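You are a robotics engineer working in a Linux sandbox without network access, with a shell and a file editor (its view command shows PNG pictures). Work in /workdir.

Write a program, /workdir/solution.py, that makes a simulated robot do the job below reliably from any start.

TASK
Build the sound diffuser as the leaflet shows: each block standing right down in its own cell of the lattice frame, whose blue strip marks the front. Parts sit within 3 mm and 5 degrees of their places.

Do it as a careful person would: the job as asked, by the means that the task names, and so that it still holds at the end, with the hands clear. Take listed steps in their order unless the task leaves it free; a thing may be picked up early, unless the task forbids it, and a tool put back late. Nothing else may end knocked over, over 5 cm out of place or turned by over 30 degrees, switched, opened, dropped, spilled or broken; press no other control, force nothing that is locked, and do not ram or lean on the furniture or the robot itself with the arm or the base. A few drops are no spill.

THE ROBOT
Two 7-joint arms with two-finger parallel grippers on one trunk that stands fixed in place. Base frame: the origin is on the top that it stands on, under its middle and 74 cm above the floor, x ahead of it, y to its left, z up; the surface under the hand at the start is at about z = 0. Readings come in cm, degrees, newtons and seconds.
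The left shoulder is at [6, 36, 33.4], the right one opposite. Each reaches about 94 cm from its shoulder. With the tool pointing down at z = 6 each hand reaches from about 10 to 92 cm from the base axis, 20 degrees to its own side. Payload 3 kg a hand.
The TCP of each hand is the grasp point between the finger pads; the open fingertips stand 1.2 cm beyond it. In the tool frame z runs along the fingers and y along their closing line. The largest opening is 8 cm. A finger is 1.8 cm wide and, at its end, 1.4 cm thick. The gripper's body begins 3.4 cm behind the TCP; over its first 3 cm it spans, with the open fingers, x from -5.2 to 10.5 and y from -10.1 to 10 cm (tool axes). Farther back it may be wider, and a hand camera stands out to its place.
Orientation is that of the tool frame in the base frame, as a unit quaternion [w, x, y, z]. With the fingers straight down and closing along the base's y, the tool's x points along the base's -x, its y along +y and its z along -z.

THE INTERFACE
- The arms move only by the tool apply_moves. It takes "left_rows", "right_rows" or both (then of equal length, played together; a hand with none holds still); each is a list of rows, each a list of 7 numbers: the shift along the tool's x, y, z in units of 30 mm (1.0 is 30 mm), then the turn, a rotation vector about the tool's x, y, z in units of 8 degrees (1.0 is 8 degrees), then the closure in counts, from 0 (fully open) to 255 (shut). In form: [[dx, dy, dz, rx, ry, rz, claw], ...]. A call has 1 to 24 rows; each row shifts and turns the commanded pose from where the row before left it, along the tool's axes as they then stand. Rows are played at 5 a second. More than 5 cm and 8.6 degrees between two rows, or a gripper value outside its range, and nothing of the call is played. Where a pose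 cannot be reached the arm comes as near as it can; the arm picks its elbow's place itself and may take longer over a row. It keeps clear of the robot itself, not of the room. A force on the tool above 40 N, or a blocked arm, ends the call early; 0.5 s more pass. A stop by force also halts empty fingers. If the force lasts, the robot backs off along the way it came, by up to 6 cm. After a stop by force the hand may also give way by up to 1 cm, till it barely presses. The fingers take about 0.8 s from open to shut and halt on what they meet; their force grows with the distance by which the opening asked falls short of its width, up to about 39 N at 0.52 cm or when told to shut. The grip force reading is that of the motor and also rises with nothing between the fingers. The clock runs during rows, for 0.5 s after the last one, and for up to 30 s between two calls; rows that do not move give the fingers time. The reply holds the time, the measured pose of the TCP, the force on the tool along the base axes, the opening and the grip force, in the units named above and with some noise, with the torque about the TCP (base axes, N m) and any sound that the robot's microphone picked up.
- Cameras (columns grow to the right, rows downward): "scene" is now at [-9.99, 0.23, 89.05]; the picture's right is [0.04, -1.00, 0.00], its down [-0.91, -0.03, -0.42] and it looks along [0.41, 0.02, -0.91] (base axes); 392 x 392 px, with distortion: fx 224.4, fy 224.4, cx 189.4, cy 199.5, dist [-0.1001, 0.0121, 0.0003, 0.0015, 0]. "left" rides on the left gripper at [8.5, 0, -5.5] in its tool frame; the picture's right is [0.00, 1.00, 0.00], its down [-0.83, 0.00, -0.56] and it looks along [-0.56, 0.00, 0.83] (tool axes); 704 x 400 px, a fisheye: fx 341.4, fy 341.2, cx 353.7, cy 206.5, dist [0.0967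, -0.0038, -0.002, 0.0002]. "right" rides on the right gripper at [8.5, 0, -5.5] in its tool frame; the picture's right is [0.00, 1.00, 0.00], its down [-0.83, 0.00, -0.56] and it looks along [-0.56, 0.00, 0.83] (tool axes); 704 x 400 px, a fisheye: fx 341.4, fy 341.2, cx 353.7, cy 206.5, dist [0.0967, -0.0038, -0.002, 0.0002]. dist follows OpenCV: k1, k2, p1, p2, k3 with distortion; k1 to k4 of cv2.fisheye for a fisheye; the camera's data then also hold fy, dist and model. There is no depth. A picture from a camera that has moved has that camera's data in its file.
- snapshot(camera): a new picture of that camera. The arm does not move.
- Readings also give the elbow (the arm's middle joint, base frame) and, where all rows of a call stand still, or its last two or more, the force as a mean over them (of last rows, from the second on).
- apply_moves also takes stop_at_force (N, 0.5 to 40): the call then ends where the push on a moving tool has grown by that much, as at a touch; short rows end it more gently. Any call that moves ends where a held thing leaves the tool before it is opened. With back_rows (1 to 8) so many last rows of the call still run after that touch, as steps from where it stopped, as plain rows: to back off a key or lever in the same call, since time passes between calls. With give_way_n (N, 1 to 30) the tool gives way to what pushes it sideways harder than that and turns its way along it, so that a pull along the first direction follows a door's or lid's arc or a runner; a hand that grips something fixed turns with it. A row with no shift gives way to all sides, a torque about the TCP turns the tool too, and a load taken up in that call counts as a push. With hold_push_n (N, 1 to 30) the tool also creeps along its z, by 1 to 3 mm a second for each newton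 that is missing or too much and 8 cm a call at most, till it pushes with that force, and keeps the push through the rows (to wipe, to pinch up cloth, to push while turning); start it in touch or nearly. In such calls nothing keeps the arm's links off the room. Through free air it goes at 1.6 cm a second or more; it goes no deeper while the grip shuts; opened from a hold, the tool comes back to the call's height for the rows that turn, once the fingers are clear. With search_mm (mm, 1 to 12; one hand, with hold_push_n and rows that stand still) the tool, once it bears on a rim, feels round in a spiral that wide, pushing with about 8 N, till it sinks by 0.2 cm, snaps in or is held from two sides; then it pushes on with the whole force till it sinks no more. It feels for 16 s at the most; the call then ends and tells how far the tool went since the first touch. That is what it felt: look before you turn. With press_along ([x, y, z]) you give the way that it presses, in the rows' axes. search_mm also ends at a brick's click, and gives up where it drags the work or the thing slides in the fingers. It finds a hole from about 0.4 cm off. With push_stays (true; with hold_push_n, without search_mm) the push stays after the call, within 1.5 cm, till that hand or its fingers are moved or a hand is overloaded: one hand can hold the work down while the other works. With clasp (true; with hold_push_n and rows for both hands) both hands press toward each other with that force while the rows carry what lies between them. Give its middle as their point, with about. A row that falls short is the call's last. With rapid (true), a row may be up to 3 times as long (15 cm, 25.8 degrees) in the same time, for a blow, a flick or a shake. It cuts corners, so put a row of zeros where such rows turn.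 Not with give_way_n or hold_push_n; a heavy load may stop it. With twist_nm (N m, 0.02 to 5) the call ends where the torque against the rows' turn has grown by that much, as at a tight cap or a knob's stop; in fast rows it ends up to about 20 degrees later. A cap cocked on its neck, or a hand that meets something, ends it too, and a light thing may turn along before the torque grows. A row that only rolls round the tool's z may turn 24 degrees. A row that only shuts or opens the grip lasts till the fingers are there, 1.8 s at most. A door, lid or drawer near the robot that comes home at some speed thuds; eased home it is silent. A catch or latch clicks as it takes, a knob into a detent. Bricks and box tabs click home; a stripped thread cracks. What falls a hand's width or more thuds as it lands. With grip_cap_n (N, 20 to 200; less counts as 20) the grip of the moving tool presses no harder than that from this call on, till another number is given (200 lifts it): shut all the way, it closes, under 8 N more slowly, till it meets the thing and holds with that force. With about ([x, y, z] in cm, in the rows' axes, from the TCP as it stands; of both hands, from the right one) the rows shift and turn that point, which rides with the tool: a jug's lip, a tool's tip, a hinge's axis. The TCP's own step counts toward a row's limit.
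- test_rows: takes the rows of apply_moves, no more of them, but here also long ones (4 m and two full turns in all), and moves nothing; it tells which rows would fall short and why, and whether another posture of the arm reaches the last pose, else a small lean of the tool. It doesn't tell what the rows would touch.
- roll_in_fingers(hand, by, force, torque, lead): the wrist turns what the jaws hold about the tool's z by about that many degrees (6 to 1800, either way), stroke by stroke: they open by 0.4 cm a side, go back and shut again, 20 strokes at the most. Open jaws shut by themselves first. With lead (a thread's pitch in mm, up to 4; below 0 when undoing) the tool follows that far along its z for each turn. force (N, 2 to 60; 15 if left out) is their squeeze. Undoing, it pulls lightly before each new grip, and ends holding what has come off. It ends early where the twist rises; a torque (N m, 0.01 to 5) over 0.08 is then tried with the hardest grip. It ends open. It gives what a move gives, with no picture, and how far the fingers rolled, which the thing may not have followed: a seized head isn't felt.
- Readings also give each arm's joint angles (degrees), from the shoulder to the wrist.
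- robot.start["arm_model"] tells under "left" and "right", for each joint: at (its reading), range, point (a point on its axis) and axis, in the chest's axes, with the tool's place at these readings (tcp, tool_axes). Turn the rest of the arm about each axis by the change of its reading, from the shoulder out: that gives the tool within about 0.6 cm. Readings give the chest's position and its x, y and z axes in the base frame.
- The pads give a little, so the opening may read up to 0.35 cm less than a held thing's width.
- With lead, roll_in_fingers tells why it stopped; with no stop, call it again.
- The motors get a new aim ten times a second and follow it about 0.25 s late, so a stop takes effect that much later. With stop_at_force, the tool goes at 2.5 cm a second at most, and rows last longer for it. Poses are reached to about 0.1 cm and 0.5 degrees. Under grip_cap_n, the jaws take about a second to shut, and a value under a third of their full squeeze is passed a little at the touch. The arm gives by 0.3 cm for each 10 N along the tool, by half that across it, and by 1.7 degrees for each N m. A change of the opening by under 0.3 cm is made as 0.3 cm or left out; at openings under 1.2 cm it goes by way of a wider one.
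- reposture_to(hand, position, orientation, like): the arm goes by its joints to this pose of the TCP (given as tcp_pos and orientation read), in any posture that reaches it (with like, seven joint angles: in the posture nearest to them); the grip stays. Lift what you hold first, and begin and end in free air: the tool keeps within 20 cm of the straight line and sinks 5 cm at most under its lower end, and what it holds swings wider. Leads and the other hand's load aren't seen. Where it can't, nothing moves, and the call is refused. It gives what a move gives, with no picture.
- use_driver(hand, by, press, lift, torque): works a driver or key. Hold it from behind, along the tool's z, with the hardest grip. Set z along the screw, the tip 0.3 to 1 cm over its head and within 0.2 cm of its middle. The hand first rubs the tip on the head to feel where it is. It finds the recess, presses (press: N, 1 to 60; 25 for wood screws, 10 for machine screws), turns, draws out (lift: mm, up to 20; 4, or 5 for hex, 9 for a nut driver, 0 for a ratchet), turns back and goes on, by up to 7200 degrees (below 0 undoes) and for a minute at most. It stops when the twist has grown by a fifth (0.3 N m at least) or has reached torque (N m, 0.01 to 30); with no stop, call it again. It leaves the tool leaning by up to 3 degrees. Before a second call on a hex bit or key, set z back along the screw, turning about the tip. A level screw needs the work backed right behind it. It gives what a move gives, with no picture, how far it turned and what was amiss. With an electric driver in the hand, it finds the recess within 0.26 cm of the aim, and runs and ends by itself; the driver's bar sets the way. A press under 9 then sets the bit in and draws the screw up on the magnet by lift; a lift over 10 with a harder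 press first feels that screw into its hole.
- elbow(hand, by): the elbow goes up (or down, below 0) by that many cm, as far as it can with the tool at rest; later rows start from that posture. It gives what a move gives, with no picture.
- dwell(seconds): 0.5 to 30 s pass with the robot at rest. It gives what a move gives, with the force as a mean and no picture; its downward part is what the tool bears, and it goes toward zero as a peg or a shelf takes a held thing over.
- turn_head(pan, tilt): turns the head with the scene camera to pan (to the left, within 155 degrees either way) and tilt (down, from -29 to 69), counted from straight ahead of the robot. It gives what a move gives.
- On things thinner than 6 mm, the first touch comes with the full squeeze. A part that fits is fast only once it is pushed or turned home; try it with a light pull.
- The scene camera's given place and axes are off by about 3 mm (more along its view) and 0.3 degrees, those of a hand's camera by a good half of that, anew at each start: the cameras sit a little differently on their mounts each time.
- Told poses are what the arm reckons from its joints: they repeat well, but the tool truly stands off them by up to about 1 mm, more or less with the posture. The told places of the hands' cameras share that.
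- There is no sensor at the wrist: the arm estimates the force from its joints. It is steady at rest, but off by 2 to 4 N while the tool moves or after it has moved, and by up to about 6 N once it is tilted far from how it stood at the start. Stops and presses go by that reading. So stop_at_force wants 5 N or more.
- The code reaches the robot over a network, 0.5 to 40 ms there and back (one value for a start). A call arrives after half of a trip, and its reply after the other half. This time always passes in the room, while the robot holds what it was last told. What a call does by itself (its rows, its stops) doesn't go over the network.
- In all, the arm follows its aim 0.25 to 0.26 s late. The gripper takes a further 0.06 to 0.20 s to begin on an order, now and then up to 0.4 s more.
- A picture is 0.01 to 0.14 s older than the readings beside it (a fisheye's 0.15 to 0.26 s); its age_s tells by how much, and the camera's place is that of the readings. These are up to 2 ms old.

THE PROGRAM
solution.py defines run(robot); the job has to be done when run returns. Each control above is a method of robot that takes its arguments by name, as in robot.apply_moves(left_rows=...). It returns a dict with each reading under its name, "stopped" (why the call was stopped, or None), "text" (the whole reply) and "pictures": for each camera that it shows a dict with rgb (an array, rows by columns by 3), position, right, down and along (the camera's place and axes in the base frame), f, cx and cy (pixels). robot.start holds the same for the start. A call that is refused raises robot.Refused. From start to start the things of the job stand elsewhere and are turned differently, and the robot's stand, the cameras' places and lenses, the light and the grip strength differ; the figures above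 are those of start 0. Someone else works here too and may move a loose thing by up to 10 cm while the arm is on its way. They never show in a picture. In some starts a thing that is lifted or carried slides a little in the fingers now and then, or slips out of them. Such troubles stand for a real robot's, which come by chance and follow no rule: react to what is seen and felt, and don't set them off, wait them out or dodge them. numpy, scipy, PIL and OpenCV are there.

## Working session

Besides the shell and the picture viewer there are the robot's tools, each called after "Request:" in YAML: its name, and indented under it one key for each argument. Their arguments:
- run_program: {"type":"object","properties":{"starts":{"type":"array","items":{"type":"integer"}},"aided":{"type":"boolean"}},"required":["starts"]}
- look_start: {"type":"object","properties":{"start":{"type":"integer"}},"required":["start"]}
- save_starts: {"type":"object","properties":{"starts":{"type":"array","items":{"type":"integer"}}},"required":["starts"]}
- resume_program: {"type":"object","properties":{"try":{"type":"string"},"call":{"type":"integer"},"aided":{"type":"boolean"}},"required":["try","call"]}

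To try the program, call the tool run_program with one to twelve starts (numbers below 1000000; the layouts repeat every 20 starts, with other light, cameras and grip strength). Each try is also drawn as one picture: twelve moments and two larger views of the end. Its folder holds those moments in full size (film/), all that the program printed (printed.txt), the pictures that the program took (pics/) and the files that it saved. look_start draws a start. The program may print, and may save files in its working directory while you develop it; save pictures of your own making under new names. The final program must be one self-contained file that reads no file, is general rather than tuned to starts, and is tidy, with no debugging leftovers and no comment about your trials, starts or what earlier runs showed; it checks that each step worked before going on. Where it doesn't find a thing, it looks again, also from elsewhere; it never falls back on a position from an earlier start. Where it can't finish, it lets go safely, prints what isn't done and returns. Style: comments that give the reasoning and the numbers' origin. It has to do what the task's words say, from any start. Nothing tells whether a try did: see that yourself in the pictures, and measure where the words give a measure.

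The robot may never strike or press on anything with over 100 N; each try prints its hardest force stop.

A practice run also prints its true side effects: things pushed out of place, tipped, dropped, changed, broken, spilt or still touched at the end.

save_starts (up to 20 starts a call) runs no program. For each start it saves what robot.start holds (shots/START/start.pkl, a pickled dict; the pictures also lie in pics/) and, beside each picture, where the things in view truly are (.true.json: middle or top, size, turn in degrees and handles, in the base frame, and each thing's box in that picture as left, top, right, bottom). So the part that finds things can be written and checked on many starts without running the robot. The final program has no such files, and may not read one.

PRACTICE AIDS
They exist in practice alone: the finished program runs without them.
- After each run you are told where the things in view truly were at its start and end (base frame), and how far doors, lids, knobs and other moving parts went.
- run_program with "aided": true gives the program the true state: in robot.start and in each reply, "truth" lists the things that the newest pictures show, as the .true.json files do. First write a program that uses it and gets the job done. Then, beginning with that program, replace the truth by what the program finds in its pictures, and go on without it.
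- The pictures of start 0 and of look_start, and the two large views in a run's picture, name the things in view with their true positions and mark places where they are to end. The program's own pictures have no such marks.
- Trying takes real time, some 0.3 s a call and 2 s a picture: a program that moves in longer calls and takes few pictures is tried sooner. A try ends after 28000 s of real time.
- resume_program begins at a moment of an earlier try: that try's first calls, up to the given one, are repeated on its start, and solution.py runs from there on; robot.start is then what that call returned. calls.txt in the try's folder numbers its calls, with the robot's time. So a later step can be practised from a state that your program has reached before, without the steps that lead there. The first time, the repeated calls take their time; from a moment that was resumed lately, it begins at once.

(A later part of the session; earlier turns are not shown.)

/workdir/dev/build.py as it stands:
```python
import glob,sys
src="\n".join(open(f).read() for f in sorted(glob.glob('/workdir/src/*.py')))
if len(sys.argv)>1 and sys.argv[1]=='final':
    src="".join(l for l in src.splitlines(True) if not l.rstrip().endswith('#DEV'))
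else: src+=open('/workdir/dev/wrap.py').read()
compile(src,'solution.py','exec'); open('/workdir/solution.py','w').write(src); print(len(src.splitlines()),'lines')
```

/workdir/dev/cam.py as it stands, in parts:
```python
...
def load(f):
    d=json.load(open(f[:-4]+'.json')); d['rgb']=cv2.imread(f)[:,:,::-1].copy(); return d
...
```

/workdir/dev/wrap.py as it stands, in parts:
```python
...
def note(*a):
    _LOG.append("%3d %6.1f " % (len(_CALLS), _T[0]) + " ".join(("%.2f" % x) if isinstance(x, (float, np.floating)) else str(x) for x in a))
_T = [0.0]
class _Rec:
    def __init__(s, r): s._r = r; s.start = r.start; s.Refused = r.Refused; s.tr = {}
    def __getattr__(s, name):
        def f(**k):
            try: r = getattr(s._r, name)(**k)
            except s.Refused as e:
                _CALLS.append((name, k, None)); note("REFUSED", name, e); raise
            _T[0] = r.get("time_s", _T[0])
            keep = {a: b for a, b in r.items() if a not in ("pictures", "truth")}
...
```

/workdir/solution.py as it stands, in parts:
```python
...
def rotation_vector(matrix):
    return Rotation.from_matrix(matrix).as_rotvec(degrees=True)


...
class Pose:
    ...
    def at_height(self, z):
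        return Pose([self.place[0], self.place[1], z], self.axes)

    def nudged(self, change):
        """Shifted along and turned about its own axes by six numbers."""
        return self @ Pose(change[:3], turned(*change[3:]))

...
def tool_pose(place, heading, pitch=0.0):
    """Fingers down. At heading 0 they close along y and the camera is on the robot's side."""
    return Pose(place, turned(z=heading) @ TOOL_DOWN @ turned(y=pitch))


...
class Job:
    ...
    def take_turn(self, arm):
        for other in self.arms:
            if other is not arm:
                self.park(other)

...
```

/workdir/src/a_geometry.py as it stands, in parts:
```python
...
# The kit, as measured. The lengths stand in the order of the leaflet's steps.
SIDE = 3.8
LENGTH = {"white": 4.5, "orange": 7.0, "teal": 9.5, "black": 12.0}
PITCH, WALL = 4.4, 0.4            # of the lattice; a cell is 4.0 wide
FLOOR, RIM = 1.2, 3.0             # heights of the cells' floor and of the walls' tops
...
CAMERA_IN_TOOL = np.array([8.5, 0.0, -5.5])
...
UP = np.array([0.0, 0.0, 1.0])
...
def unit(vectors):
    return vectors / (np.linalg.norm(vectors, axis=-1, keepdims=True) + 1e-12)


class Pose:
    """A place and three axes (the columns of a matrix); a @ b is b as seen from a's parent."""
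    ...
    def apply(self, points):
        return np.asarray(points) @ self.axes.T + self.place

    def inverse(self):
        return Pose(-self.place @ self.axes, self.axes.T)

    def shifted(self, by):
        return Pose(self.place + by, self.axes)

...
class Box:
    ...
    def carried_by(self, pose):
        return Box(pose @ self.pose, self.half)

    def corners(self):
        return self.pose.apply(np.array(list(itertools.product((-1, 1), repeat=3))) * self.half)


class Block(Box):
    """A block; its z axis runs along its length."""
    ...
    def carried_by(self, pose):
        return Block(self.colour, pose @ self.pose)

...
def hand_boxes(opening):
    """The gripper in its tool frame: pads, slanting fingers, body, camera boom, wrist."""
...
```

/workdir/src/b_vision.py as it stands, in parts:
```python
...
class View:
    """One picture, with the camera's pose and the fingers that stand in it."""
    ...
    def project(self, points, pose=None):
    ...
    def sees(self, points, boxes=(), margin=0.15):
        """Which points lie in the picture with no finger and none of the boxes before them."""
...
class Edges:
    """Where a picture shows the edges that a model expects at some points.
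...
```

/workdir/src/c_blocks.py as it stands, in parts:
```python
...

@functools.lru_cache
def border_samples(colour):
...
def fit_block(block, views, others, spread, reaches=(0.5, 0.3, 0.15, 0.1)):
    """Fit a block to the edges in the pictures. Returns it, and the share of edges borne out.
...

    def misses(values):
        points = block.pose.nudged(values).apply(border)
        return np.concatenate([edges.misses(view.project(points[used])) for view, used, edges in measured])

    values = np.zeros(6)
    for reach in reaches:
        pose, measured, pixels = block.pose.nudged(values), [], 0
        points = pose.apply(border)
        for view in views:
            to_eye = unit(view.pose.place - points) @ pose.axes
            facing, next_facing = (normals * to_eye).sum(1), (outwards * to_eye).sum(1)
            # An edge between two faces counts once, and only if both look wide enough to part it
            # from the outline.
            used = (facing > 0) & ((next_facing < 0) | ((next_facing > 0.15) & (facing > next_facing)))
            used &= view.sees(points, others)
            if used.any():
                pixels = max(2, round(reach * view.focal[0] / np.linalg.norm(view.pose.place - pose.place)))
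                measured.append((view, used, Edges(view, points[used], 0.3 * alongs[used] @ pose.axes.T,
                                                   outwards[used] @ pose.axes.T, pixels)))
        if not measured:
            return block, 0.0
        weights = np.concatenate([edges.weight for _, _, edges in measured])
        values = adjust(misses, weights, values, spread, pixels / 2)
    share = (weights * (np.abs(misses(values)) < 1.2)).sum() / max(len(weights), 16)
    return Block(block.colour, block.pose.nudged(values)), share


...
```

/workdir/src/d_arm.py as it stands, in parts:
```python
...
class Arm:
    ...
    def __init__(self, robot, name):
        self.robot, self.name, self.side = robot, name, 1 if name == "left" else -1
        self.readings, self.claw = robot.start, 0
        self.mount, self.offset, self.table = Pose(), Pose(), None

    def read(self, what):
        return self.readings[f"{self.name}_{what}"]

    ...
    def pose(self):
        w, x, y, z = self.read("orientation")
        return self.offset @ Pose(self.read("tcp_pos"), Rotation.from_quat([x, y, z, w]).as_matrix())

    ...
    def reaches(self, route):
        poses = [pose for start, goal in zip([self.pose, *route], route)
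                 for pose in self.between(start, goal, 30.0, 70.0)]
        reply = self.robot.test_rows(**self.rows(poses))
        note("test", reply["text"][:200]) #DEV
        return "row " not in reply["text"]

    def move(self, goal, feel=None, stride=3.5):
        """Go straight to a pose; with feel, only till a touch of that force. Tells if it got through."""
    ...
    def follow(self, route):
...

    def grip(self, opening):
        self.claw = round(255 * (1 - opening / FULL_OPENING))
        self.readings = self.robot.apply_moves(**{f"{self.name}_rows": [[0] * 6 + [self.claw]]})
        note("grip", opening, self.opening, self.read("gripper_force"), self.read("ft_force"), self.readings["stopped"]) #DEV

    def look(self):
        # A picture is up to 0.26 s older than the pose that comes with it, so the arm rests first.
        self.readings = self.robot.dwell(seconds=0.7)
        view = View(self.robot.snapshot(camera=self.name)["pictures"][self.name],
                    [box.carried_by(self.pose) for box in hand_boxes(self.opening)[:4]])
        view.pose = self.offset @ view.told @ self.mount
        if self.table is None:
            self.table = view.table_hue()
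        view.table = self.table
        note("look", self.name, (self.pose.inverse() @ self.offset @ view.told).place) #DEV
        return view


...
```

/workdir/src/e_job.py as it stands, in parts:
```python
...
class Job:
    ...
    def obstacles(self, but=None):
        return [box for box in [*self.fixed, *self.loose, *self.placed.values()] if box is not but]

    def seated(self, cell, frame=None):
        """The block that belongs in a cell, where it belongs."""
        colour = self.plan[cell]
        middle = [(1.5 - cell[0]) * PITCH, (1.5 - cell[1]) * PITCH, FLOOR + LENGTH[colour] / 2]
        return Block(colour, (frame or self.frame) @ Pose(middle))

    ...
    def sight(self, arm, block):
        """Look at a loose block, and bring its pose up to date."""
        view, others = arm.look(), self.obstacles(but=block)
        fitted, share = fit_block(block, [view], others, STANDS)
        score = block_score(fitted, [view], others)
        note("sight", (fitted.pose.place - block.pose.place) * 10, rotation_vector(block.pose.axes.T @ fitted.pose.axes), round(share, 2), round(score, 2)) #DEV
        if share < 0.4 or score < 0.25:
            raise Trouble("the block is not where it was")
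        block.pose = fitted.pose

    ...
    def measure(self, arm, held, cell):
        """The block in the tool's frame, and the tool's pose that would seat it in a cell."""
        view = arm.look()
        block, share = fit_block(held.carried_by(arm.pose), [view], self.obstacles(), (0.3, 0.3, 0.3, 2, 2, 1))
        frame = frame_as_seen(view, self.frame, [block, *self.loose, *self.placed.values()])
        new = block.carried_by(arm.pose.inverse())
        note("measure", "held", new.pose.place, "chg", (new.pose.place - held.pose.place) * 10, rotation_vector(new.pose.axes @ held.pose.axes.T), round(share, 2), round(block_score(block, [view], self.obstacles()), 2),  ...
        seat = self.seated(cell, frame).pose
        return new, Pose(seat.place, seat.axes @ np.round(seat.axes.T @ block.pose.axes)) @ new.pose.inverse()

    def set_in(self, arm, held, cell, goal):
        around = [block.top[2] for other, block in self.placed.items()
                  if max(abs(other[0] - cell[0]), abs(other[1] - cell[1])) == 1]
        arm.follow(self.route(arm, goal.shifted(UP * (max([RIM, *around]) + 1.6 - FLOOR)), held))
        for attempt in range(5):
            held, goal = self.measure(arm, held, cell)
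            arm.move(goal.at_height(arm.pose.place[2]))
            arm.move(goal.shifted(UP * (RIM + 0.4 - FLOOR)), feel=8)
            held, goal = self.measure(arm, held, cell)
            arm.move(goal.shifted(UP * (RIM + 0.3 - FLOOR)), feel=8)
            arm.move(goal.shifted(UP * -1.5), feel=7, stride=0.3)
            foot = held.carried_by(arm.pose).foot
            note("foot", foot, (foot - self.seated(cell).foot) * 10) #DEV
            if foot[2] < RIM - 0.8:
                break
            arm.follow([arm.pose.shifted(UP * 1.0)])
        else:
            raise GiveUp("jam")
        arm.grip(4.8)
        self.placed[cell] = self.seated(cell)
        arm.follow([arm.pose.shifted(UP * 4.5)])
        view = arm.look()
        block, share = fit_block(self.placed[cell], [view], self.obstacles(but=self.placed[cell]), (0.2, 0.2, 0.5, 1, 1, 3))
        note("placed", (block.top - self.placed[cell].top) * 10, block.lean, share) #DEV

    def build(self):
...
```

```bash
cd /workdir && grep -v " test " runs/007_start30/notes.txt | head -64 | cut -c1-330; grep " test " runs/007_start30/notes.txt | cut -c12- | sort | uniq -c | sort -rn | head
```

```text
  1    1.4 move left [58.37 31.19 38.  ] 0 err [-0.3  0.   0.7] [ 0.   -0.11  0.  ] [-0.3, -0.1, -2.2] 8.01 None
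  2    2.4 move right [ 45.38 -17.15  38.  ] 0 err [-0.3 -0.5  0.5] [ 0.11 -0.11  0.11] [0.5, 2.9, -0.4] 8.01 None
  3    3.5 move right [ 45.35 -17.2   30.  ] 0 err [-0.2  0.1 -1.1] [-0.11  0.23 -0.11] [1.8, 0.1, 2.2] 8.01 None
  4    5.7 move right [ 38. -40.  38.] 0 err [-0.8 -0.7  0.1] [ 0.23 -0.11  0.11] [3.8, 2.5, 0.0] 8.01 None
  5    9.2 move left [30.   20.62 38.07] -90 err [ 0.5   0.29 -0.5 ] [-0.01 -0.18  0.04] [-0.2, 0.6, 1.8] 8.01 None
  6   10.2 move left [30.   20.62 34.42] -90 err [-0.1  -0.81  0.47] [ 0.08  0.47 -0.23] [-1.5, 0.9, -0.4] 8.01 None
  8   11.4 look left [ 8.47 -0.01 -5.57]
  9   13.3 move left [30.    2.62 34.45] -90 err [ 0.2  -0.41 -0.6 ] [ 0.24 -0.08 -0.02] [0.0, 1.8, -0.4] 8.01 None
 10   14.1 move left [30.    2.62 34.42] -90 err [0.   0.99 0.57] [-0.35 -0.11  0.47] [-0.6, 1.8, -0.2] 8.01 None
 12   15.3 look left [ 8.47  0.01 -5.63]
 13   21.3 move left [30.16  5.83 34.41] -90 err [-0.01  0.28  0.1 ] [ 0.24 -0.08 -0.11] [-0.5, 1.0, -3.3] 8.01 None
 14   23.1 move left [30.16  5.83 16.5 ] -90 err [-0.41 -0.62  0.1 ] [-0.08  0.08 -0.11] [-0.7, 1.1, 0.2] 8.01 None
 16   24.3 look left [ 8.43 -0.02 -5.56]
 17   27.4 move left [27.66  2.33 16.53] 0 err [ 0.33 -0.24 -0.4 ] [-0.23 -0.23  0.4 ] [-0.2, 2.1, -2.0] 8.01 None
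 18   28.1 move left [27.66  2.33 16.5 ] 0 err [ 0.63 -0.34  0.6 ] [ 0.34  0.34 -0.29] [0.2, 1.4, -0.8] 8.01 None
 20   29.3 look left [ 8.5  -0.06 -5.57]
 21   31.4 move left [31.62 -0.16 16.51] 50 err [-0.09  0.28  0.4 ] [-0.3   0.11  0.11] [0.7, 2.4, -0.8] 8.01 None
 22   32.1 move left [31.62 -0.16 16.5 ] 50 err [-0.39 -0.62  0.2 ] [ 0.19 -0.42 -0.15] [-1.9, 3.0, -2.0] 8.01 None
 24   33.4 look left [ 8.55 -0.07 -5.6 ]
 25   38.8 move left [32.66  2.33 16.51] 180 err [-1.57 -4.29 -0.4 ] [ 0.12  0.35 39.57] [-1.7, 1.4, -0.8] 8.01 None
 26   40.4 move left [32.66  2.33 16.51] 180 err [-0.77 -0.29  0.7 ] [ 0.    0.   -0.17] [-1.2, 1.4, -0.8] 8.01 None
 27   41.1 move left [32.66  2.33 16.5 ] 180 err [ 0.33 -0.39 -0.1 ] [0.   0.   0.17] [-0.2, 2.2, 0.1] 8.01 None
 29   42.4 look left [ 8.54  0.06 -5.57]
 29   42.4 calib [-0.07  0.04  0.34] [ 0.12 -0.13 -0.04] [ 0.15 -0.13  0.01] [-0.01  0.05 -0.13] 0.94
 30   44.3 move left [32.85  2.16 30.  ] 180 err [-0.59  0.82 -0.2 ] [-0.11 -0.11  0.  ] [-1.4, 1.7, -2.3] 8.01 None
 31   49.4 move left [38. 40. 38.] 0 err [ 0.52 -0.39  2.3 ] [ 0.22 -0.07  0.1 ] [-2.6, 1.7, 0.9] 8.01 None
 32   53.0 move right [ 30.   -20.62  38.01] 90 err [ 0.7   0.41 -0.6 ] [-0.26 -0.1  -0.06] [2.9, 0.9, 1.5] 8.01 None
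 33   53.9 move right [ 30.   -20.62  34.42] 90 err [-0.2   0.11  0.17] [-0.08 -0.11 -0.14] [0.6, 0.9, 1.2] 8.01 None
 35   55.2 look right [ 8.43 -0.09 -5.51]
 36   57.8 move right [30.   -2.62 34.45] 90 err [-0.3  -0.09 -0.9 ] [-0.08 -0.04  0.18] [1.8, 0.8, 2.9] 8.01 None
 37   58.5 move right [30.   -2.62 34.42] 90 err [ 0.5  -0.19  0.57] [-0.08 -0.04  0.18] [2.5, 1.4, 2.6] 8.01 None
 39   59.8 look right [ 8.45 -0.1  -5.51]
 40   62.0 move right [30.15 -1.17 34.47] 90 err [-0.54  1.08 -0.1 ] [ 0.16  0.32 -0.03] [2.8, 0.3, 0.8] 8.01 None
 41   63.7 move right [30.15 -1.17 16.5 ] 90 err [ 0.66 -0.32  0.  ] [-0.16  0.    0.06] [0.0, 1.3, 1.1] 8.01 None
 43   65.0 look right [ 8.46 -0.09 -5.49]
 44   68.0 move right [27.66  2.33 16.5 ] 0 err [ 0.13  0.26 -0.2 ] [-0.11  0.23 -0.4 ] [2.0, 0.5, 1.0] 8.01 None
 45   68.8 move right [27.66  2.33 16.5 ] 0 err [-0.17  0.26 -0.4 ] [-0.11 -0.34  0.17] [2.1, 0.2, 0.5] 8.01 None
 47   70.0 look right [ 8.41  0.04 -5.5 ]
 48   72.1 move right [31.62  4.82 16.5 ] -50 err [ 0.37 -0.59 -0.1 ] [ 0.19  0.42 -0.1 ] [1.6, -0.2, 1.4] 8.01 None
 49   72.8 move right [31.62  4.82 16.5 ] -50 err [-0.03 -0.09  0.4 ] [ 0.16 -0.2   0.  ] [2.3, 0.4, 1.4] 8.01 None
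 51   74.1 look right [ 8.48  0.13 -5.5 ]
 52   79.5 move right [32.66  2.33 16.53] 180 err [-1.27  4.31  0.  ] [ -0.35  -0.12 -39.46] [1.6, 3.1, 1.6] 8.01 None
 53   81.0 move right [32.66  2.33 16.53] 180 err [-0.67  0.31  0.2 ] [ 0.23 -0.11  0.17] [1.2, 1.1, 1.8] 8.01 None
 54   81.8 move right [32.66  2.33 16.5 ] 180 err [0.13 0.51 0.4 ] [ 0.11 -0.11 -0.06] [0.9, 1.0, 1.2] 8.01 None
 56   83.0 look right [ 8.61 -0.04 -5.48]
 56   83.0 calib [0.1  0.19 0.23] [0.14 0.06 0.02] [ 0.02 -0.25  0.08] [-0.02  0.02 -0.13] 0.94
 57   84.8 move right [32.7   2.13 24.5 ] 180 err [ 0.03 -0.38 -0.39] [0. 0. 0.] [1.3, 0.7, 0.8] 8.01 None
 58   89.9 move right [41.65 -9.68 24.5 ] 0 err [-0.1   0.24 -0.19] [-0.25  0.37 -0.3 ] [3.1, 2.6, -0.8] 8.01 None
 59   90.8 move right [41.65 -9.68 24.5 ] 0 err [-0.5  -0.25  0.31] [ 0.33 -0.21  0.15] [1.7, 2.9, 0.5] 8.01 None
 61   92.1 look right [ 8.38  0.06 -5.48]
 61   92.1 loose [('t', [34.5, 18.0], [0.8, 0.82]), ('t', [35.2, -23.4], [0.84, 0.8]), ('t', [35.0, -13.4], [0.97, 0.8]), ('t', [36.5, 24.5], [0.9, 0.7]), ('o', [28.9, -13.1], [0.93, 0.81]), ('o', [30.0, 24.4], [1.0, 0.76]), ('o', [26.2, 18.2], [0.99, 0.82]), ('o', [28.1, -19.5], [0.98, 0.81]), ('b', [43.1, -13.1], [0.98, 0.87])
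 78  107.6 move right [41.6 -9.7 30. ] 0 err [-0.18  0.02 -0.29] [0. 0. 0.] [0.9, 1.5, 0.0] 8.01 None
 79  110.2 move right [ 38. -40.  38.] 0 err [-0.87 -0.22  0.92] [-0.25 -0.2  -0.24] [0.4, 1.1, 1.5] 8.01 None
196  110.2 TROUBLE no block can be taken
197  118.6 move left [30.   20.62 38.23] -90 err [-0.83 -0.61 -0.7 ] [ 0.06  0.11 -0.04] [-1.0, 2.2, -0.2] 8.01 None
198  119.6 move left [30.   20.62 34.42] -90 err [0.24 0.08 0.06] [0.07 0.09 0.04] [-1.1, -1.6, 1.3] 8.01 None
200  120.8 look left [ 8.46  0.01 -5.6 ]
201  122.7 move left [30.    2.62 34.45] -90 err [0.82 0.08 0.63] [-0.   -0.02  0.18] [0.6, 0.0, -0.2] 8.01 None
202  123.4 move left [30.    2.62 34.42] -90 err [-0.18  0.08 -0.11] [-0.26  0.07  0.12] [-0.7, 0.6, -1.1] 8.01 None
204  124.6 look left [ 8.46 -0.01 -5.58]
205  125.7 move left [29.98  2.64 30.  ] -90 err [ 0.16 -0.31  0.52] [ 0.16 -0.   -0.  ] [0.0, 2.3, 0.7] 8.01 None
206  129.2 move left [38. 40. 38.] 0 err [ 1.12  0.01 -0.5 ] [-0.35 -0.18 -0.02] [-0.6, 0.2, -0.3] 8.01 None
207  132.8 move right [ 30.   -20.62  38.09] 90 err [-0.23  0.17  1.07] [-0.08  0.07  0.44] [1.7, 0.9, 0.7] 8.01 None
208  133.7 move right [ 30.   -20.62  34.42] 90 err [ 0.25  0.25 -0.04] [-0.1   0.07 -0.31] [0.3, 1.9, 2.0] 8.01 None
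    236 test every row is in reach
     27 test right hand would fall short: row 4 (row 4: the arm would meet the other arm; short by 15.8 cm and 0.0 degrees; another posture of the arm reaches the last pose)
     14 test right hand would fall short: row 3, 4, 5, 6 (row 3: the arm would meet the other arm; short by 4.5 cm and 1.0 degrees; another posture of the arm reaches the last pose)
     14 test left hand would fall short: row 3, 4, 5, 6, 7 (row 3: joint 2, 4 at its end (1 is at the shoulder); short by 6.8 cm and 52.0 degrees; another posture of the arm reaches the last pose)
     11 test left hand would fall short: row 2, 3, 4, 5 (row 2: the arm would meet the robot's body; short by 14.3 cm and 6.0 degrees; another posture of the arm reaches the last pose)
     10 test right hand would fall short: row 3, 4, 5, 6 (row 3: the arm would meet the other arm; short by 3.6 cm and 11.0 degrees; another posture of the arm reaches the last pose)
     10 test right hand would fall short: row 3, 4, 5, 6 (row 3: the arm would meet the other arm; short by 3.5 cm and 11.0 degrees; another posture of the arm reaches the last pose)
     10 test left hand would fall short: row 2, 3, 4, 5, 6 (row 2: the arm would meet the robot's body; short by 0.4 cm and 2.0 degrees; another posture of the arm reaches the last pose)
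      9 test right hand would fall short: row 4 (row 4: the arm would meet the other arm; short by 15.7 cm and 0.0 degrees; another posture of the arm reaches the last pose)
      8 test left hand would fall short: row 2, 3, 4, 5, 6, 7 (row 2: the arm would meet the robot's body; short by 1.6 cm and 7.0 degrees; another posture of the arm reaches the last pose)
```

```bash
cd /workdir && sed -i 's/return "row " not in reply\["text"\]/return "fall short" not in reply["text"]/' src/d_arm.py && cat > dev/exp1.py <<'E'
def run(robot):
    job=Job(robot)
    for arm in job.arms: arm.follow([arm.pose.at_height(38)])
    arm=job.arms[0]; job.take_turn(arm)
    g=tool_pose([30,4,20],-90); arm.follow([g.at_height(38),g])
    def show(tag,g):
        note(tag,(arm.pose.place-g.place)*10,rotation_vector(arm.pose.axes@g.axes.T),arm.read("ft_force"),arm.read("joint angles"))
    def raw(step,n=1,**k):
        arm.readings=robot.apply_moves(left_rows=[[*map(float,np.array(step[:3])/3),*map(float,np.array(step[3:])/8),0]]*n,**k)
    for i in range(4): arm.readings=robot.dwell(seconds=0.6); show('dwell',g)
    for i in range(3): raw([0]*6); show('zero',g)
    for st in ([0.03,0,0,0,0,0],)*4+([0,0.03,0,0,0,0],)*4+([0,0,0,0.1,0,0],)*4+([0,0,0,0,-0.1,0],)*4+([0,0,1,0,0,0],)*3:
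        g=g.nudged(np.array(st,float)); raw(st); show('step %s'%st,g)
    arm.readings=robot.dwell(seconds=0.6); show('dwell',g)
    for i in range(4):
        st=[0,0,0.3,0,0,0]; g=g.nudged(np.array(st,float)*3); raw(st,3,stop_at_force=7); show('feel',g)
    for i in range(3):
        st=[0,0,-2,0,0,0]; g=g.nudged(np.array(st,float)*3); raw(st,3); show('up',g)
    for i in range(2): raw([0]*6); show('zero',g)
E
cat > dev/buildx.py <<'E'
import glob,sys
src="\n".join(open(f).read() for f in sorted(glob.glob('/workdir/src/*.py')))+"\n"+open(sys.argv[1]).read()+open('/workdir/dev/wrap.py').read()
compile(src,'solution.py','exec'); open('/workdir/solution.py','w').write(src)
E
python3 dev/buildx.py dev/exp1.py
```

```text
(no output)
```

Request:
run_program:
  starts: [30]
  aided: true

```text
start 30: the program ran to its end; ended at 42 s after 42 calls; force stops 0; side effects: none; picture: runs/008_start30/film.png
truly, at the start (base frame, cm): white block middle [22.2, 28.6, 2.3], turned -106.0 degrees; white block middle [14.9, 16.6, 2.3], turned -73.0 degrees; white block middle [21.0, -13.9, 2.3], turned -89.0 degrees; white block middle [11.9, -17.2, 2.3], turned -106.0 degrees; orange block middle [29.7, 24.5, 3.5], turned -100.0 degrees; orange block middle [26.0, 18.4, 3.5], turned -83.0 degrees; orange block middle [28.7, -13.0, 3.5], turned -89.0 degrees; orange block middle [27.9, -19.3, 3.5], turned -80.0 degrees; teal block middle [36.3, 24.7, 4.8], turned -96.0 degrees; teal block middle [34.3, 18.1, 4.8], turned -92.0 degrees; teal block middle [34.9, -13.3, 4.8], turned -80.0 degrees; teal block middle [35.0, -23.2, 4.8], turned -89.0 degrees; black block middle [42.5, 27.9, 6.0], turned -72.0 degrees; black block middle [40.4, 18.7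, 6.0], turned -76.0 degrees; black block middle [42.9, -12.9, 6.0], turned 32.0 degrees; black block middle [45.9, -22.2, 6.0], turned -116.0 degrees
truly, at the end (base frame, cm): white block middle [22.2, 28.6, 2.3], turned -106.0 degrees; white block middle [14.9, 16.6, 2.3], turned -73.0 degrees; white block middle [21.0, -13.9, 2.3], turned -89.0 degrees; white block middle [11.9, -17.2, 2.3], turned -106.0 degrees; orange block middle [29.7, 24.5, 3.5], turned -100.0 degrees; orange block middle [26.0, 18.4, 3.5], turned -83.0 degrees; orange block middle [28.7, -13.0, 3.5], turned -89.0 degrees; orange block middle [27.9, -19.3, 3.5], turned -80.0 degrees; teal block middle [36.3, 24.7, 4.8], turned -96.0 degrees; teal block middle [34.3, 18.1, 4.8], turned -92.0 degrees; teal block middle [34.9, -13.3, 4.8], turned -80.0 degrees; teal block middle [35.0, -23.2, 4.8], turned -89.0 degrees; black block middle [42.5, 27.9, 6.0], turned -72.0 degrees; black block middle [40.4, 18.7, 6.0], turned -76.0 degrees; black block middle [42.9, -12.9, 6.0], turned 32.0 degrees; black block middle [45.9, -22.2, 6.0], turned -116.0 degrees
cpu 0 robot 42 calls 42 troubles 0
```

```bash
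cd /workdir && tail -n +5 runs/008_start30/notes.txt | cut -c1-170
```

```text
  5    8.6 move left [30.  4. 38.] -90 err [ 0.1 -0.3  0.6] [ 0.16  0.   -0.16] [0.0, 2.1, -1.8] 8.01 None
  6   10.3 move left [30.  4. 20.] -90 err [ 0.1 -0.6 -0.1] [-0.08  0.24 -0.08] [0.5, 1.1, 0.0] 8.01 None
  7   11.5 dwell [-0.2 -0.4  0.1] [-0.08  0.24 -0.08] [0.6, 0.4, -0.3] [33.4, -13.3, 20.7, 154.7, 7.9, 38.0, -42.8]
  8   12.6 dwell [-0.2 -0.4  0. ] [-0.08  0.24 -0.08] [0.7, 0.4, -0.3] [33.4, -13.3, 20.7, 154.7, 7.9, 38.0, -42.8]
  9   13.8 dwell [-0.2 -0.4  0. ] [-0.08  0.24 -0.08] [0.7, 0.4, -0.3] [33.4, -13.3, 20.7, 154.7, 7.9, 38.0, -42.8]
 10   14.9 dwell [-0.2 -0.4  0.1] [-0.08  0.24 -0.08] [0.7, 0.4, -0.4] [33.4, -13.3, 20.7, 154.7, 7.9, 38.0, -42.8]
 11   15.7 zero [-0.2 -0.4  0.1] [-0.08  0.24 -0.08] [0.8, 0.4, -0.3] [33.4, -13.3, 20.7, 154.7, 7.9, 38.0, -42.8]
 12   16.4 zero [-0.2 -0.4  0.1] [-0.08  0.24 -0.08] [0.7, 0.5, -0.3] [33.4, -13.3, 20.7, 154.7, 7.9, 38.0, -42.8]
 13   17.2 zero [-0.2 -0.4  0. ] [-0.08  0.24 -0.08] [0.8, 0.4, -0.4] [33.4, -13.3, 20.7, 154.7, 7.9, 38.0, -42.8]
 14   17.9 step [0.03, 0, 0, 0, 0, 0] [-0.2 -0.7  0. ] [-0.08  0.24 -0.08] [0.7, 0.4, -0.3] [33.4, -13.3, 20.7, 154.7, 7.9, 38.0, -42.8]
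 15   18.7 step [0.03, 0, 0, 0, 0, 0] [-0.2 -1.   0. ] [-0.08  0.24 -0.08] [0.6, 0.4, -0.4] [33.4, -13.3, 20.7, 154.7, 7.9, 38.0, -42.8]
 16   19.4 step [0.03, 0, 0, 0, 0, 0] [-0.1 -0.3 -0.1] [-0.08  0.24 -0.08] [0.0, 0.8, -1.2] [33.4, -13.4, 20.6, 154.8, 8.0, 38.0, -42.9]
 17   20.2 step [0.03, 0, 0, 0, 0, 0] [-0.1 -0.6 -0.2] [-0.08  0.24 -0.08] [0.0, 0.8, -1.2] [33.4, -13.4, 20.6, 154.8, 8.0, 38.0, -42.9]
 18   20.9 step [0, 0.03, 0, 0, 0, 0] [-0.4 -0.6 -0.2] [-0.08  0.24 -0.08] [0.0, 0.8, -1.2] [33.4, -13.4, 20.6, 154.8, 8.0, 38.0, -42.9]
 19   21.7 step [0, 0.03, 0, 0, 0, 0] [ 0.3 -0.6 -0.1] [-0.08  0.24 -0.08] [-1.0, 1.3, 1.1] [33.3, -13.3, 20.6, 154.7, 7.9, 38.0, -42.9]
 20   22.4 step [0, 0.03, 0, 0, 0, 0] [-0.  -0.7 -0.1] [-0.08  0.24 -0.08] [-1.0, 1.4, 1.0] [33.3, -13.3, 20.6, 154.7, 7.9, 38.0, -42.9]
 21   23.2 step [0, 0.03, 0, 0, 0, 0] [-0.3 -0.7 -0.1] [-0.08  0.24 -0.08] [-1.0, 1.4, 0.9] [33.3, -13.3, 20.6, 154.7, 7.9, 38.0, -42.9]
 22   23.9 step [0, 0, 0, 0.1, 0, 0] [-0.3 -0.7 -0.1] [-0.08  0.14 -0.08] [-1.0, 1.3, 1.0] [33.3, -13.3, 20.6, 154.7, 7.9, 38.0, -42.9]
 23   24.7 step [0, 0, 0, 0.1, 0, 0] [-0.3 -0.7 -0.1] [-0.08  0.04 -0.08] [-1.0, 1.4, 1.0] [33.3, -13.3, 20.6, 154.7, 7.9, 38.0, -42.9]
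 24   25.4 step [0, 0, 0, 0.1, 0, 0] [-0.3 -0.7 -0.1] [-0.08 -0.06 -0.08] [-1.0, 1.4, 1.0] [33.3, -13.3, 20.6, 154.7, 7.9, 38.0, -42.9]
 25   26.1 step [0, 0, 0, 0.1, 0, 0] [-0.3 -0.7 -0.1] [-0.08 -0.16 -0.08] [-0.9, 1.3, 1.0] [33.3, -13.3, 20.6, 154.7, 7.9, 38.0, -42.9]
 26   26.9 step [0, 0, 0, 0, -0.1, 0] [-0.3 -0.7 -0.1] [ 0.02 -0.16 -0.08] [-1.0, 1.3, 1.0] [33.3, -13.3, 20.6, 154.7, 7.9, 38.0, -42.9]
 27   27.6 step [0, 0, 0, 0, -0.1, 0] [-0.3 -0.7 -0.1] [ 0.12 -0.16 -0.08] [-0.9, 1.3, 1.1] [33.3, -13.3, 20.6, 154.7, 7.9, 38.0, -42.9]
 28   28.4 step [0, 0, 0, 0, -0.1, 0] [-0.3 -0.7 -0.1] [-0.1   0.17  0.32] [-0.5, 2.5, -0.7] [33.4, -13.3, 20.3, 154.7, 8.6, 38.0, -43.2]
 29   29.1 step [0, 0, 0, 0, -0.1, 0] [-0.1 -0.7  0. ] [-0.09  0.09  0.32] [-0.6, 2.4, -0.7] [33.4, -13.3, 20.3, 154.7, 8.6, 38.0, -43.2]
 30   29.9 step [0, 0, 1, 0, 0, 0] [-0.13 -0.63 -0.3 ] [-0.09  0.09  0.32] [-0.4, 2.9, -1.6] [33.2, -11.7, 20.6, 155.1, 8.1, 36.1, -42.9]
 31   30.6 step [0, 0, 1, 0, 0, 0] [ 0.04 -0.76 -0.7 ] [-0.09  0.09  0.32] [0.0, 1.9, 0.9] [33.0, -10.0, 20.8, 155.4, 7.5, 34.1, -42.5]
 32   31.4 step [0, 0, 1, 0, 0, 0] [-0.29 -0.59 -0.1 ] [-0.09  0.09  0.32] [0.6, 1.0, -0.2] [32.8, -8.4, 21.1, 155.8, 7.0, 32.3, -42.0]
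 33   32.5 dwell [-0.29 -0.59 -0.  ] [-0.09  0.09  0.32] [0.7, 1.0, -0.2] [32.8, -8.4, 21.0, 155.8, 7.0, 32.3, -42.0]
 34   33.7 feel [-0.23 -0.63 -0.2 ] [-0.09  0.09  0.32] [0.1, 0.1, 0.2] [32.5, -6.9, 21.2, 156.0, 6.3, 30.6, -41.5]
 35   34.8 feel [-0.26 -0.46 -0.  ] [-0.09  0.09  0.32] [-0.9, 2.5, 2.5] [32.3, -5.3, 21.4, 156.2, 5.4, 28.8, -40.9]
 36   36.0 feel [-0.1 -0.3  0.1] [-0.09  0.09  0.32] [-0.3, 2.4, -0.6] [32.0, -3.7, 21.5, 156.3, 4.5, 27.2, -40.2]
 37   37.1 feel [-0.24 -0.04 -0.4 ] [-0.09  0.09  0.32] [-1.2, 2.2, 0.6] [31.8, -1.8, 21.5, 156.3, 3.2, 25.4, -39.3]
 38   38.3 up [-0.46 -0.16 -0.1 ] [-0.09  0.09  0.32] [0.4, 2.7, -0.3] [33.2, -12.4, 20.6, 155.0, 8.5, 36.8, -43.2]
 39   39.4 up [ 0.12 -0.08  0.4 ] [-0.09  0.09  0.32] [-0.7, 1.1, -0.5] [33.9, -20.5, 19.0, 151.8, 9.8, 48.1, -44.5]
 40   40.6 up [ 0.1  -0.4  -0.09] [-0.09  0.09  0.32] [-0.5, 1.8, -1.9] [34.1, -25.9, 17.4, 146.7, 9.7, 58.4, -44.9]
 41   41.3 zero [ 0.1  -0.4   0.11] [-0.09  0.09  0.32] [-0.5, 1.7, -1.4] [34.1, -25.9, 17.5, 146.7, 9.7, 58.5, -44.9]
 42   42.1 zero [ 0.1  -0.4   0.01] [-0.09  0.09  0.32] [-0.6, 1.8, -1.4] [34.1, -25.9, 17.5, 146.7, 9.7, 58.5, -44.9]
```

```bash
cd /workdir
python3 - <<'E'
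s=open('src/d_arm.py').read()
s=s.replace("self.mount, self.offset, self.table = Pose(), Pose(), None","self.mount, self.offset, self.gap, self.table = Pose(), Pose(), np.zeros(3), None")
s=s.replace("""        return self.offset @ Pose(self.read("tcp_pos"), Rotation.from_quat([x, y, z, w]).as_matrix())""","""        return self.offset @ Pose(self.read("tcp_pos") + self.gap, Rotation.from_quat([x, y, z, w]).as_matrix())""")
old=s[s.index("        view = View(self.robot.snapshot"):s.index("        if self.table is None")]
s=s.replace(old,"""        view = View(self.robot.snapshot(camera=self.name)["pictures"][self.name])
        # The camera's told place and the tool's differ by a millimetre; the camera's is calibrated.
        self.gap += view.told.place - (self.offset.inverse() @ self.pose).apply(CAMERA_IN_TOOL)
        view.pose = self.offset @ view.told @ self.mount
        view.fingers = [box.carried_by(self.pose) for box in hand_boxes(self.opening)[:4]]
""")
s=s.replace("""        note("look", self.name, (self.pose.inverse() @ self.offset @ view.told).place) #DEV""","""        note("look", self.name, self.gap * 10) #DEV""")
s=s.replace('''    def grip(self''','''    def trim(self, goal, point):
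        """Bring a point of the tool's frame over its place at the goal.

        The arm's aim moves in steps of 1 mm, so only shifts by whole steps land where they should.
        """
        for _ in range(3):
            miss = (goal.apply(point) - self.pose.apply(point)) * [1, 1, 0]
            note("trim", miss * 10) #DEV
            if np.abs(miss).max() < 0.055 or not self.move(self.pose.shifted(miss.round(1)), feel=8):
                break

    def grip(self''')
open('src/d_arm.py','w').write(s)
s=open('src/e_job.py').read()
s=s.replace("""            arm.move(goal.at_height(arm.pose.place[2]))
            arm.move(goal.shifted(UP * (RIM + 0.4 - FLOOR)), feel=8)
            held, goal = self.measure(arm, held, cell)
            arm.move(goal.shifted(UP * (RIM + 0.3 - FLOOR)), feel=8)
            arm.move(goal.shifted(UP * -1.5), feel=7, stride=0.3)
""","""            arm.move(goal.at_height(arm.pose.place[2]))
            arm.trim(goal, held.foot)
            arm.move(arm.pose.at_height(goal.place[2] + RIM + 0.4 - FLOOR), feel=8)
            held, goal = self.measure(arm, held, cell)
            arm.trim(goal, held.foot)
            arm.move(arm.pose.at_height(goal.place[2] - 1.3), feel=7, stride=0.3)
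""")
open('src/e_job.py','w').write(s)
E
python3 dev/build.py
```

```text
935 lines
```

Request:
run_program:
  starts: [30]
  aided: true

```text
start 30: the program ran to its end; ended at 274 s after 163 calls; force stops 0; side effects: none; picture: runs/009_start30/film.png
truly, at the start (base frame, cm): white block middle [22.2, 28.6, 2.3], turned -106.0 degrees; white block middle [14.9, 16.6, 2.3], turned -73.0 degrees; white block middle [21.0, -13.9, 2.3], turned -89.0 degrees; white block middle [11.9, -17.2, 2.3], turned -106.0 degrees; orange block middle [29.7, 24.5, 3.5], turned -100.0 degrees; orange block middle [26.0, 18.4, 3.5], turned -83.0 degrees; orange block middle [28.7, -13.0, 3.5], turned -89.0 degrees; orange block middle [27.9, -19.3, 3.5], turned -80.0 degrees; teal block middle [36.3, 24.7, 4.8], turned -96.0 degrees; teal block middle [34.3, 18.1, 4.8], turned -92.0 degrees; teal block middle [34.9, -13.3, 4.8], turned -80.0 degrees; teal block middle [35.0, -23.2, 4.8], turned -89.0 degrees; black block middle [42.5, 27.9, 6.0], turned -72.0 degrees; black block middle [40.4, 18.7, 6.0], turned -76.0 degrees; black block middle [42.9, -12.9, 6.0], turned 32.0 degrees; black block middle [45.9, -22.2, 6.0], turned -116.0 degrees
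truly, at the end (base frame, cm): white block middle [22.2, 28.6, 2.3], turned -106.0 degrees; white block middle [14.9, 16.6, 2.3], turned -73.0 degrees; white block middle [21.0, -13.9, 2.3], turned -89.0 degrees; white block middle [11.9, -17.2, 2.3], turned -106.0 degrees; orange block middle [29.7, 24.5, 3.5], turned -100.0 degrees; orange block middle [26.0, 18.4, 3.5], turned -83.0 degrees; orange block middle [28.7, -13.0, 3.5], turned -89.0 degrees; orange block middle [27.9, -19.3, 3.5], turned -80.0 degrees; teal block middle [36.3, 24.7, 4.8], turned -96.0 degrees; teal block middle [34.3, 18.1, 4.8], turned -92.0 degrees; teal block middle [34.9, -13.3, 4.8], turned -80.0 degrees; teal block middle [35.0, -23.2, 4.8], turned -89.0 degrees; black block middle [42.5, 27.9, 6.0], turned -72.0 degrees; black block middle [40.4, 18.7, 6.0], turned -76.0 degrees; black block middle [42.9, -12.9, 6.0], turned 32.0 degrees; black block middle [45.9, -22.2, 6.0], turned -116.0 degrees
Not done: the block is not where it was
cpu 43 robot 273 calls 163 troubles 4
```

```bash
cd /workdir && grep -v " test \| look " runs/009_start30/notes.txt | awk '$1>60' | head -14 | cut -c1-230; grep "sight\|choose" runs/009_start30/notes.txt
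cat > dev/show.py <<'E'
# python3 dev/show.py run out cols scale call1 call2 ... : montage of snapshots (first snapshot at or after each call number; 'a-b' all in range)
import sys,pickle,cv2,numpy as np
run,out,cols,scale=sys.argv[1],sys.argv[2],int(sys.argv[3]),float(sys.argv[4])
st,C=pickle.load(open(f'/workdir/runs/{run}/calls.pkl','rb'))
snaps=[i+1 for i,c in enumerate(C) if c[0]=='snapshot']; sel=[]
for a in sys.argv[5:]:
    if '-' in a: lo,hi=map(int,a.split('-')); sel+=[i for i in snaps if lo<=i<=hi]
    else: sel.append(min(snaps,key=lambda i:abs(i-int(a))))
ims=[]
for i in sel:
    p=list(C[i-1][2]['pictures'].values())[0]; im=cv2.imdecode(p['rgb'],1)[...,::-1]
    im=cv2.resize(im,(int(704*scale),int(400*scale)),interpolation=cv2.INTER_AREA if scale<1 else cv2.INTER_CUBIC)
    cv2.putText(im,str(i),(3,14),0,0.5,(0,255,255),1); ims.append(im)
while len(ims)%cols: ims.append(ims[0]*0)
cv2.imwrite(out,np.vstack([np.hstack(ims[i:i+cols]) for i in range(0,len(ims),cols)]))
E
python3 dev/show.py 009_start30 /tmp/m.png 2 1 62-74
```

```text
 61   88.7 loose [('t', [35.0, -13.3], [0.98, 0.81]), ('t', [35.1, -23.3], [0.89, 0.81]), ('t', [34.6, 18.1], [0.81, 0.81]), ('t', [36.6, 24.6], [0.9, 0.7]), ('o', [26.3, 18.3], [1.0, 0.81]), ('o', [28.9, -13.1], [0.88, 0.81]), ('
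 62   88.7 choose right white [ 21.05 -13.94   2.24] -179 (0, 1) 90 1.98
 63  102.7 grip 8.00 8.01 0.10 [1.2, 0.2, 1.2] None
 64  107.9 move right [ 21.05 -13.94  24.55] -179 err [-0.61  0.07  0.38] [-0.01  0.28  0.36] [2.8, 0.4, 0.4] 8.01 None
 65  110.4 move right [ 21.05 -13.94  16.  ] -179 err [ 0.61 -0.35  0.25] [-0.36  0.16 -0.21] [-0.9, 0.9, 1.5] 8.01 None
 67  111.6 sight [-1.23 -0.33 -0.53] [-0.01 -0.07 -0.46] 0.66 0.46
 68  112.7 grip 5.20 5.21 0.00 [-0.6, 0.6, 1.7] None
 69  113.8 move right [ 20.92 -13.97   6.63] -179 err [0.87 0.7  0.77] [ 0.23 -0.34 -0.32] [3.1, 1.3, 1.2] 5.21 None
 71  115.1 sight [-1.38 -0.09 -0.38] [-0.01 -0.15  0.2 ] 0.87 0.12
 71  115.1 TROUBLE the block is not where it was
 72  117.1 move right [ 20.94 -13.89  30.  ] -180 err [-0.61 -0.24 -0.14] [ 0.23 -0.11  0.  ] [2.4, 0.7, -0.2] 5.21 None
 73  122.3 move right [ 38. -40.  38.] 0 err [1.17 1.11 1.48] [-0.36  0.39 -0.24] [2.1, 3.0, 1.4] 5.21 None
 74  125.8 move left [30.   20.62 37.96] -90 err [-1.98  0.38 -1.59] [ 0.5  -0.09 -0.52] [-1.2, 0.9, -0.5] 8.01 None
 75  126.6 move left [30.   20.62 34.42] -90 err [ 0.51  0.38 -0.26] [-0.01 -0.07  0.14] [0.2, 2.3, 0.4] 8.01 None
 62   88.7 choose right white [ 21.05 -13.94   2.24] -179 (0, 1) 90 1.98
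 67  111.6 sight [-1.23 -0.33 -0.53] [-0.01 -0.07 -0.46] 0.66 0.46
 71  115.1 sight [-1.38 -0.09 -0.38] [-0.01 -0.15  0.2 ] 0.87 0.12
 92  146.9 choose right white [ 21.06 -13.92   2.24] -179 (0, 1) 90 1.99
 97  162.6 sight [-1.33 -0.8  -0.45] [-0.05 -0.1  -0.58] 0.62 0.47
101  166.2 sight [-0.93  0.15 -0.43] [-0.07 -0.1   0.61] 0.91 0.10
122  197.2 choose right white [ 21.05 -13.92   2.23] -179 (0, 1) 90 1.98
127  212.9 sight [-1.04 -0.84 -0.51] [-0.01 -0.09  0.16] 0.78 0.48
131  216.7 sight [-1.57  0.2  -0.36] [ 0.   -0.13 -0.02] 0.84 0.08
152  247.4 choose right white [ 21.04 -13.92   2.22] -179 (0, 1) 90 1.97
157  262.6 sight [-1.21 -0.68 -0.38] [-0.02 -0.08 -0.05] 0.66 0.46
161  266.4 sight [-0.88  0.06 -0.44] [-0.09 -0.09  0.6 ] 0.91 0.10
```

View /tmp/m.png

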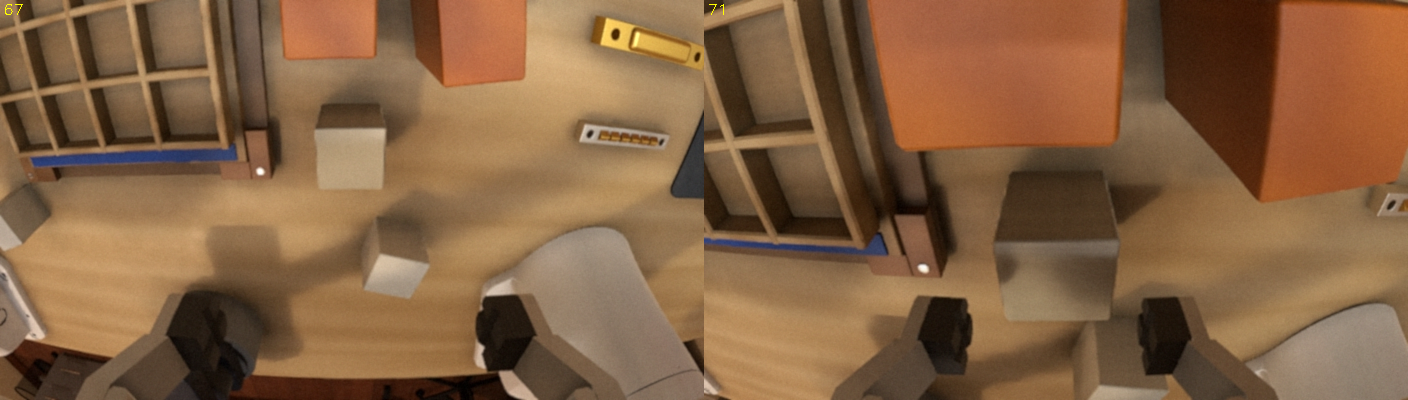

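```bash
cd /workdir && python3 - <<'E'
s=open('src/c_blocks.py').read()
old=s[s.index("    def misses(values):\n        points = block"):s.index("        if not measured:")]
new='''    def misses(values):
        pose = block.pose.nudged(values)
        return np.concatenate([edges.misses(view.project(pose.apply(places))) for view, places, edges in measured])

    values = np.zeros(6)
    for reach in reaches:
        pose, measured, pixels = block.pose.nudged(values), [], 0
        for view in views:
            to_eye = unit(view.pose.place - pose.apply(border)) @ pose.axes
            facing, next_facing = (normals * to_eye).sum(1)[:, None], (outwards * to_eye).sum(1)[:, None]
            # The edges are rounded: an outline lies where the line of sight grazes the rounding.
            bulge = np.where(next_facing < 0, facing * outwards - next_facing * normals, normals + outwards)
            places = border + ROUNDING * (unit(bulge) - normals - outwards)
            # An edge between two faces counts once, and only if both look wide enough to part it
            # from the outline.
            used = ((facing > 0) & ((next_facing < 0) | ((next_facing > 0.15) & (facing > next_facing))))[:, 0]
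            used &= view.sees(pose.apply(places), others)
            if used.any():
                pixels = max(2, round(reach * view.focal[0] / np.linalg.norm(view.pose.place - pose.place)))
                measured.append((view, places[used], Edges(
                    view, pose.apply(places[used]), 0.3 * alongs[used] @ pose.axes.T,
                    outwards[used] @ pose.axes.T, pixels)))
'''
s=s.replace(old,new)
s=s.replace("    return Block(block.colour, block.pose.nudged(values)), share","    DBG[:] = [measured, misses(values), weights] #DEV\n    return Block(block.colour, block.pose.nudged(values)), share")
s=s.replace("@functools.lru_cache","DBG = [] #DEV\n@functools.lru_cache")
open('src/c_blocks.py','w').write(s)
s=open('src/a_geometry.py').read()
s=s.replace("SIDE = 3.8\n","SIDE, ROUNDING = 3.8, 0.1         # a block's width, and the radius of its edges\n")
open('src/a_geometry.py','w').write(s)
s=open('src/d_arm.py').read()
s=s.replace("""        note("look", self.name, self.gap * 10) #DEV""","""        keep("view", pose=view.pose, fingers=view.fingers, table=view.table, tool=self.pose) #DEV""")
open('src/d_arm.py','w').write(s)
s=open('src/e_job.py').read()
s=s.replace("""        if share < 0.4 or score < 0.25:""","""        keep("sight", block=block, others=others) #DEV
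        if share < 0.5:""")
s=s.replace("""        view = arm.look()
        block, share = fit_block(held""","""        view = arm.look()
        keep("measure", block=held.carried_by(arm.pose), others=self.obstacles(), frame=self.frame, seat=self.seated(cell)) #DEV
        block, share = fit_block(held""")
s=s.replace("""        block, share = fit_block(self.placed[cell]""","""        keep("placed", block=self.placed[cell], others=self.obstacles(but=self.placed[cell]), frame=self.frame) #DEV
        block, share = fit_block(self.placed[cell]""")
open('src/e_job.py','w').write(s)
s=open('dev/wrap.py').read()
s=s.replace("_T = [0.0]","""_T = [0.0]
def _raw(x):
    if isinstance(x, Block): return ("Block", x.colour, _raw(x.pose))
    if isinstance(x, Box): return ("Box", _raw(x.pose), x.half)
    if isinstance(x, Pose): return ("Pose", x.place.copy(), x.axes.copy())
    if isinstance(x, list): return [_raw(y) for y in x]
    return x
def keep(tag, **k):
    _CALLS[-1][2].setdefault("keep", {})[tag] = {a: _raw(b) for a, b in k.items()}""")
open('dev/wrap.py','w').write(s)
E
cat >> dev/lib.py <<'E'
def note(*a): pass
def keep(*a,**k): pass
def cook(x):
    if isinstance(x,list): return [cook(y) for y in x]
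    if isinstance(x,tuple) and len(x)==3 and isinstance(x[0],str):
        if x[0]=='Block': return Block(x[1],cook(x[2]))
        if x[0]=='Box': return Box(cook(x[1]),x[2])
        if x[0]=='Pose': return Pose(x[1],x[2])
    return x
class Run:
    def __init__(s,name):
        s.name=name; s.start,s.calls=pickle.load(open(f'/workdir/runs/{name}/calls.pkl','rb'))
        s.snaps=[i+1 for i,c in enumerate(s.calls) if c[0]=='snapshot']
    def rgb(s,i): return cv2.imdecode(list(s.calls[i-1][2]['pictures'].values())[0]['rgb'],1)
    def kept(s,i,tag):
        k=s.calls[i-1][2].get('keep',{}).get(tag); return k and {a:cook(b) for a,b in k.items()}
    def tagged(s,tag): return [i for i in s.snaps if tag in s.calls[i-1][2].get('keep',{})]
    def truth(s,i): return s.calls[i-1][2].get('truth')
    def view(s,i):
        p=dict(list(s.calls[i-1][2]['pictures'].values())[0]); p['rgb']=s.rgb(i); v=View(p); k=s.kept(i,'view')
        if k: v.pose,v.fingers,v.table,v.tool=k['pose'],k['fingers'],k['table'],k['tool']
        return v
def draw(im,v,box,col=(0,255,0),sc=1):
    c=box.corners()
    for a in range(8):
        for b in (1,2,4):
            if not a&b:
                p=(v.project(c[a]+(c[a|b]-c[a])*np.linspace(0,1,12)[:,None])+0.5)*sc-0.5
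                cv2.polylines(im,[(p*16).astype(np.int32)],False,col,1,cv2.LINE_AA,4)
def mont(ims,cols,out='/tmp/m.png'):
    ims=list(ims)
    while len(ims)%cols: ims.append(ims[0]*0)
    cv2.imwrite(out,np.vstack([np.hstack(ims[i:i+cols]) for i in range(0,len(ims),cols)]))
E
python3 dev/build.py
```

```text
951 lines
```

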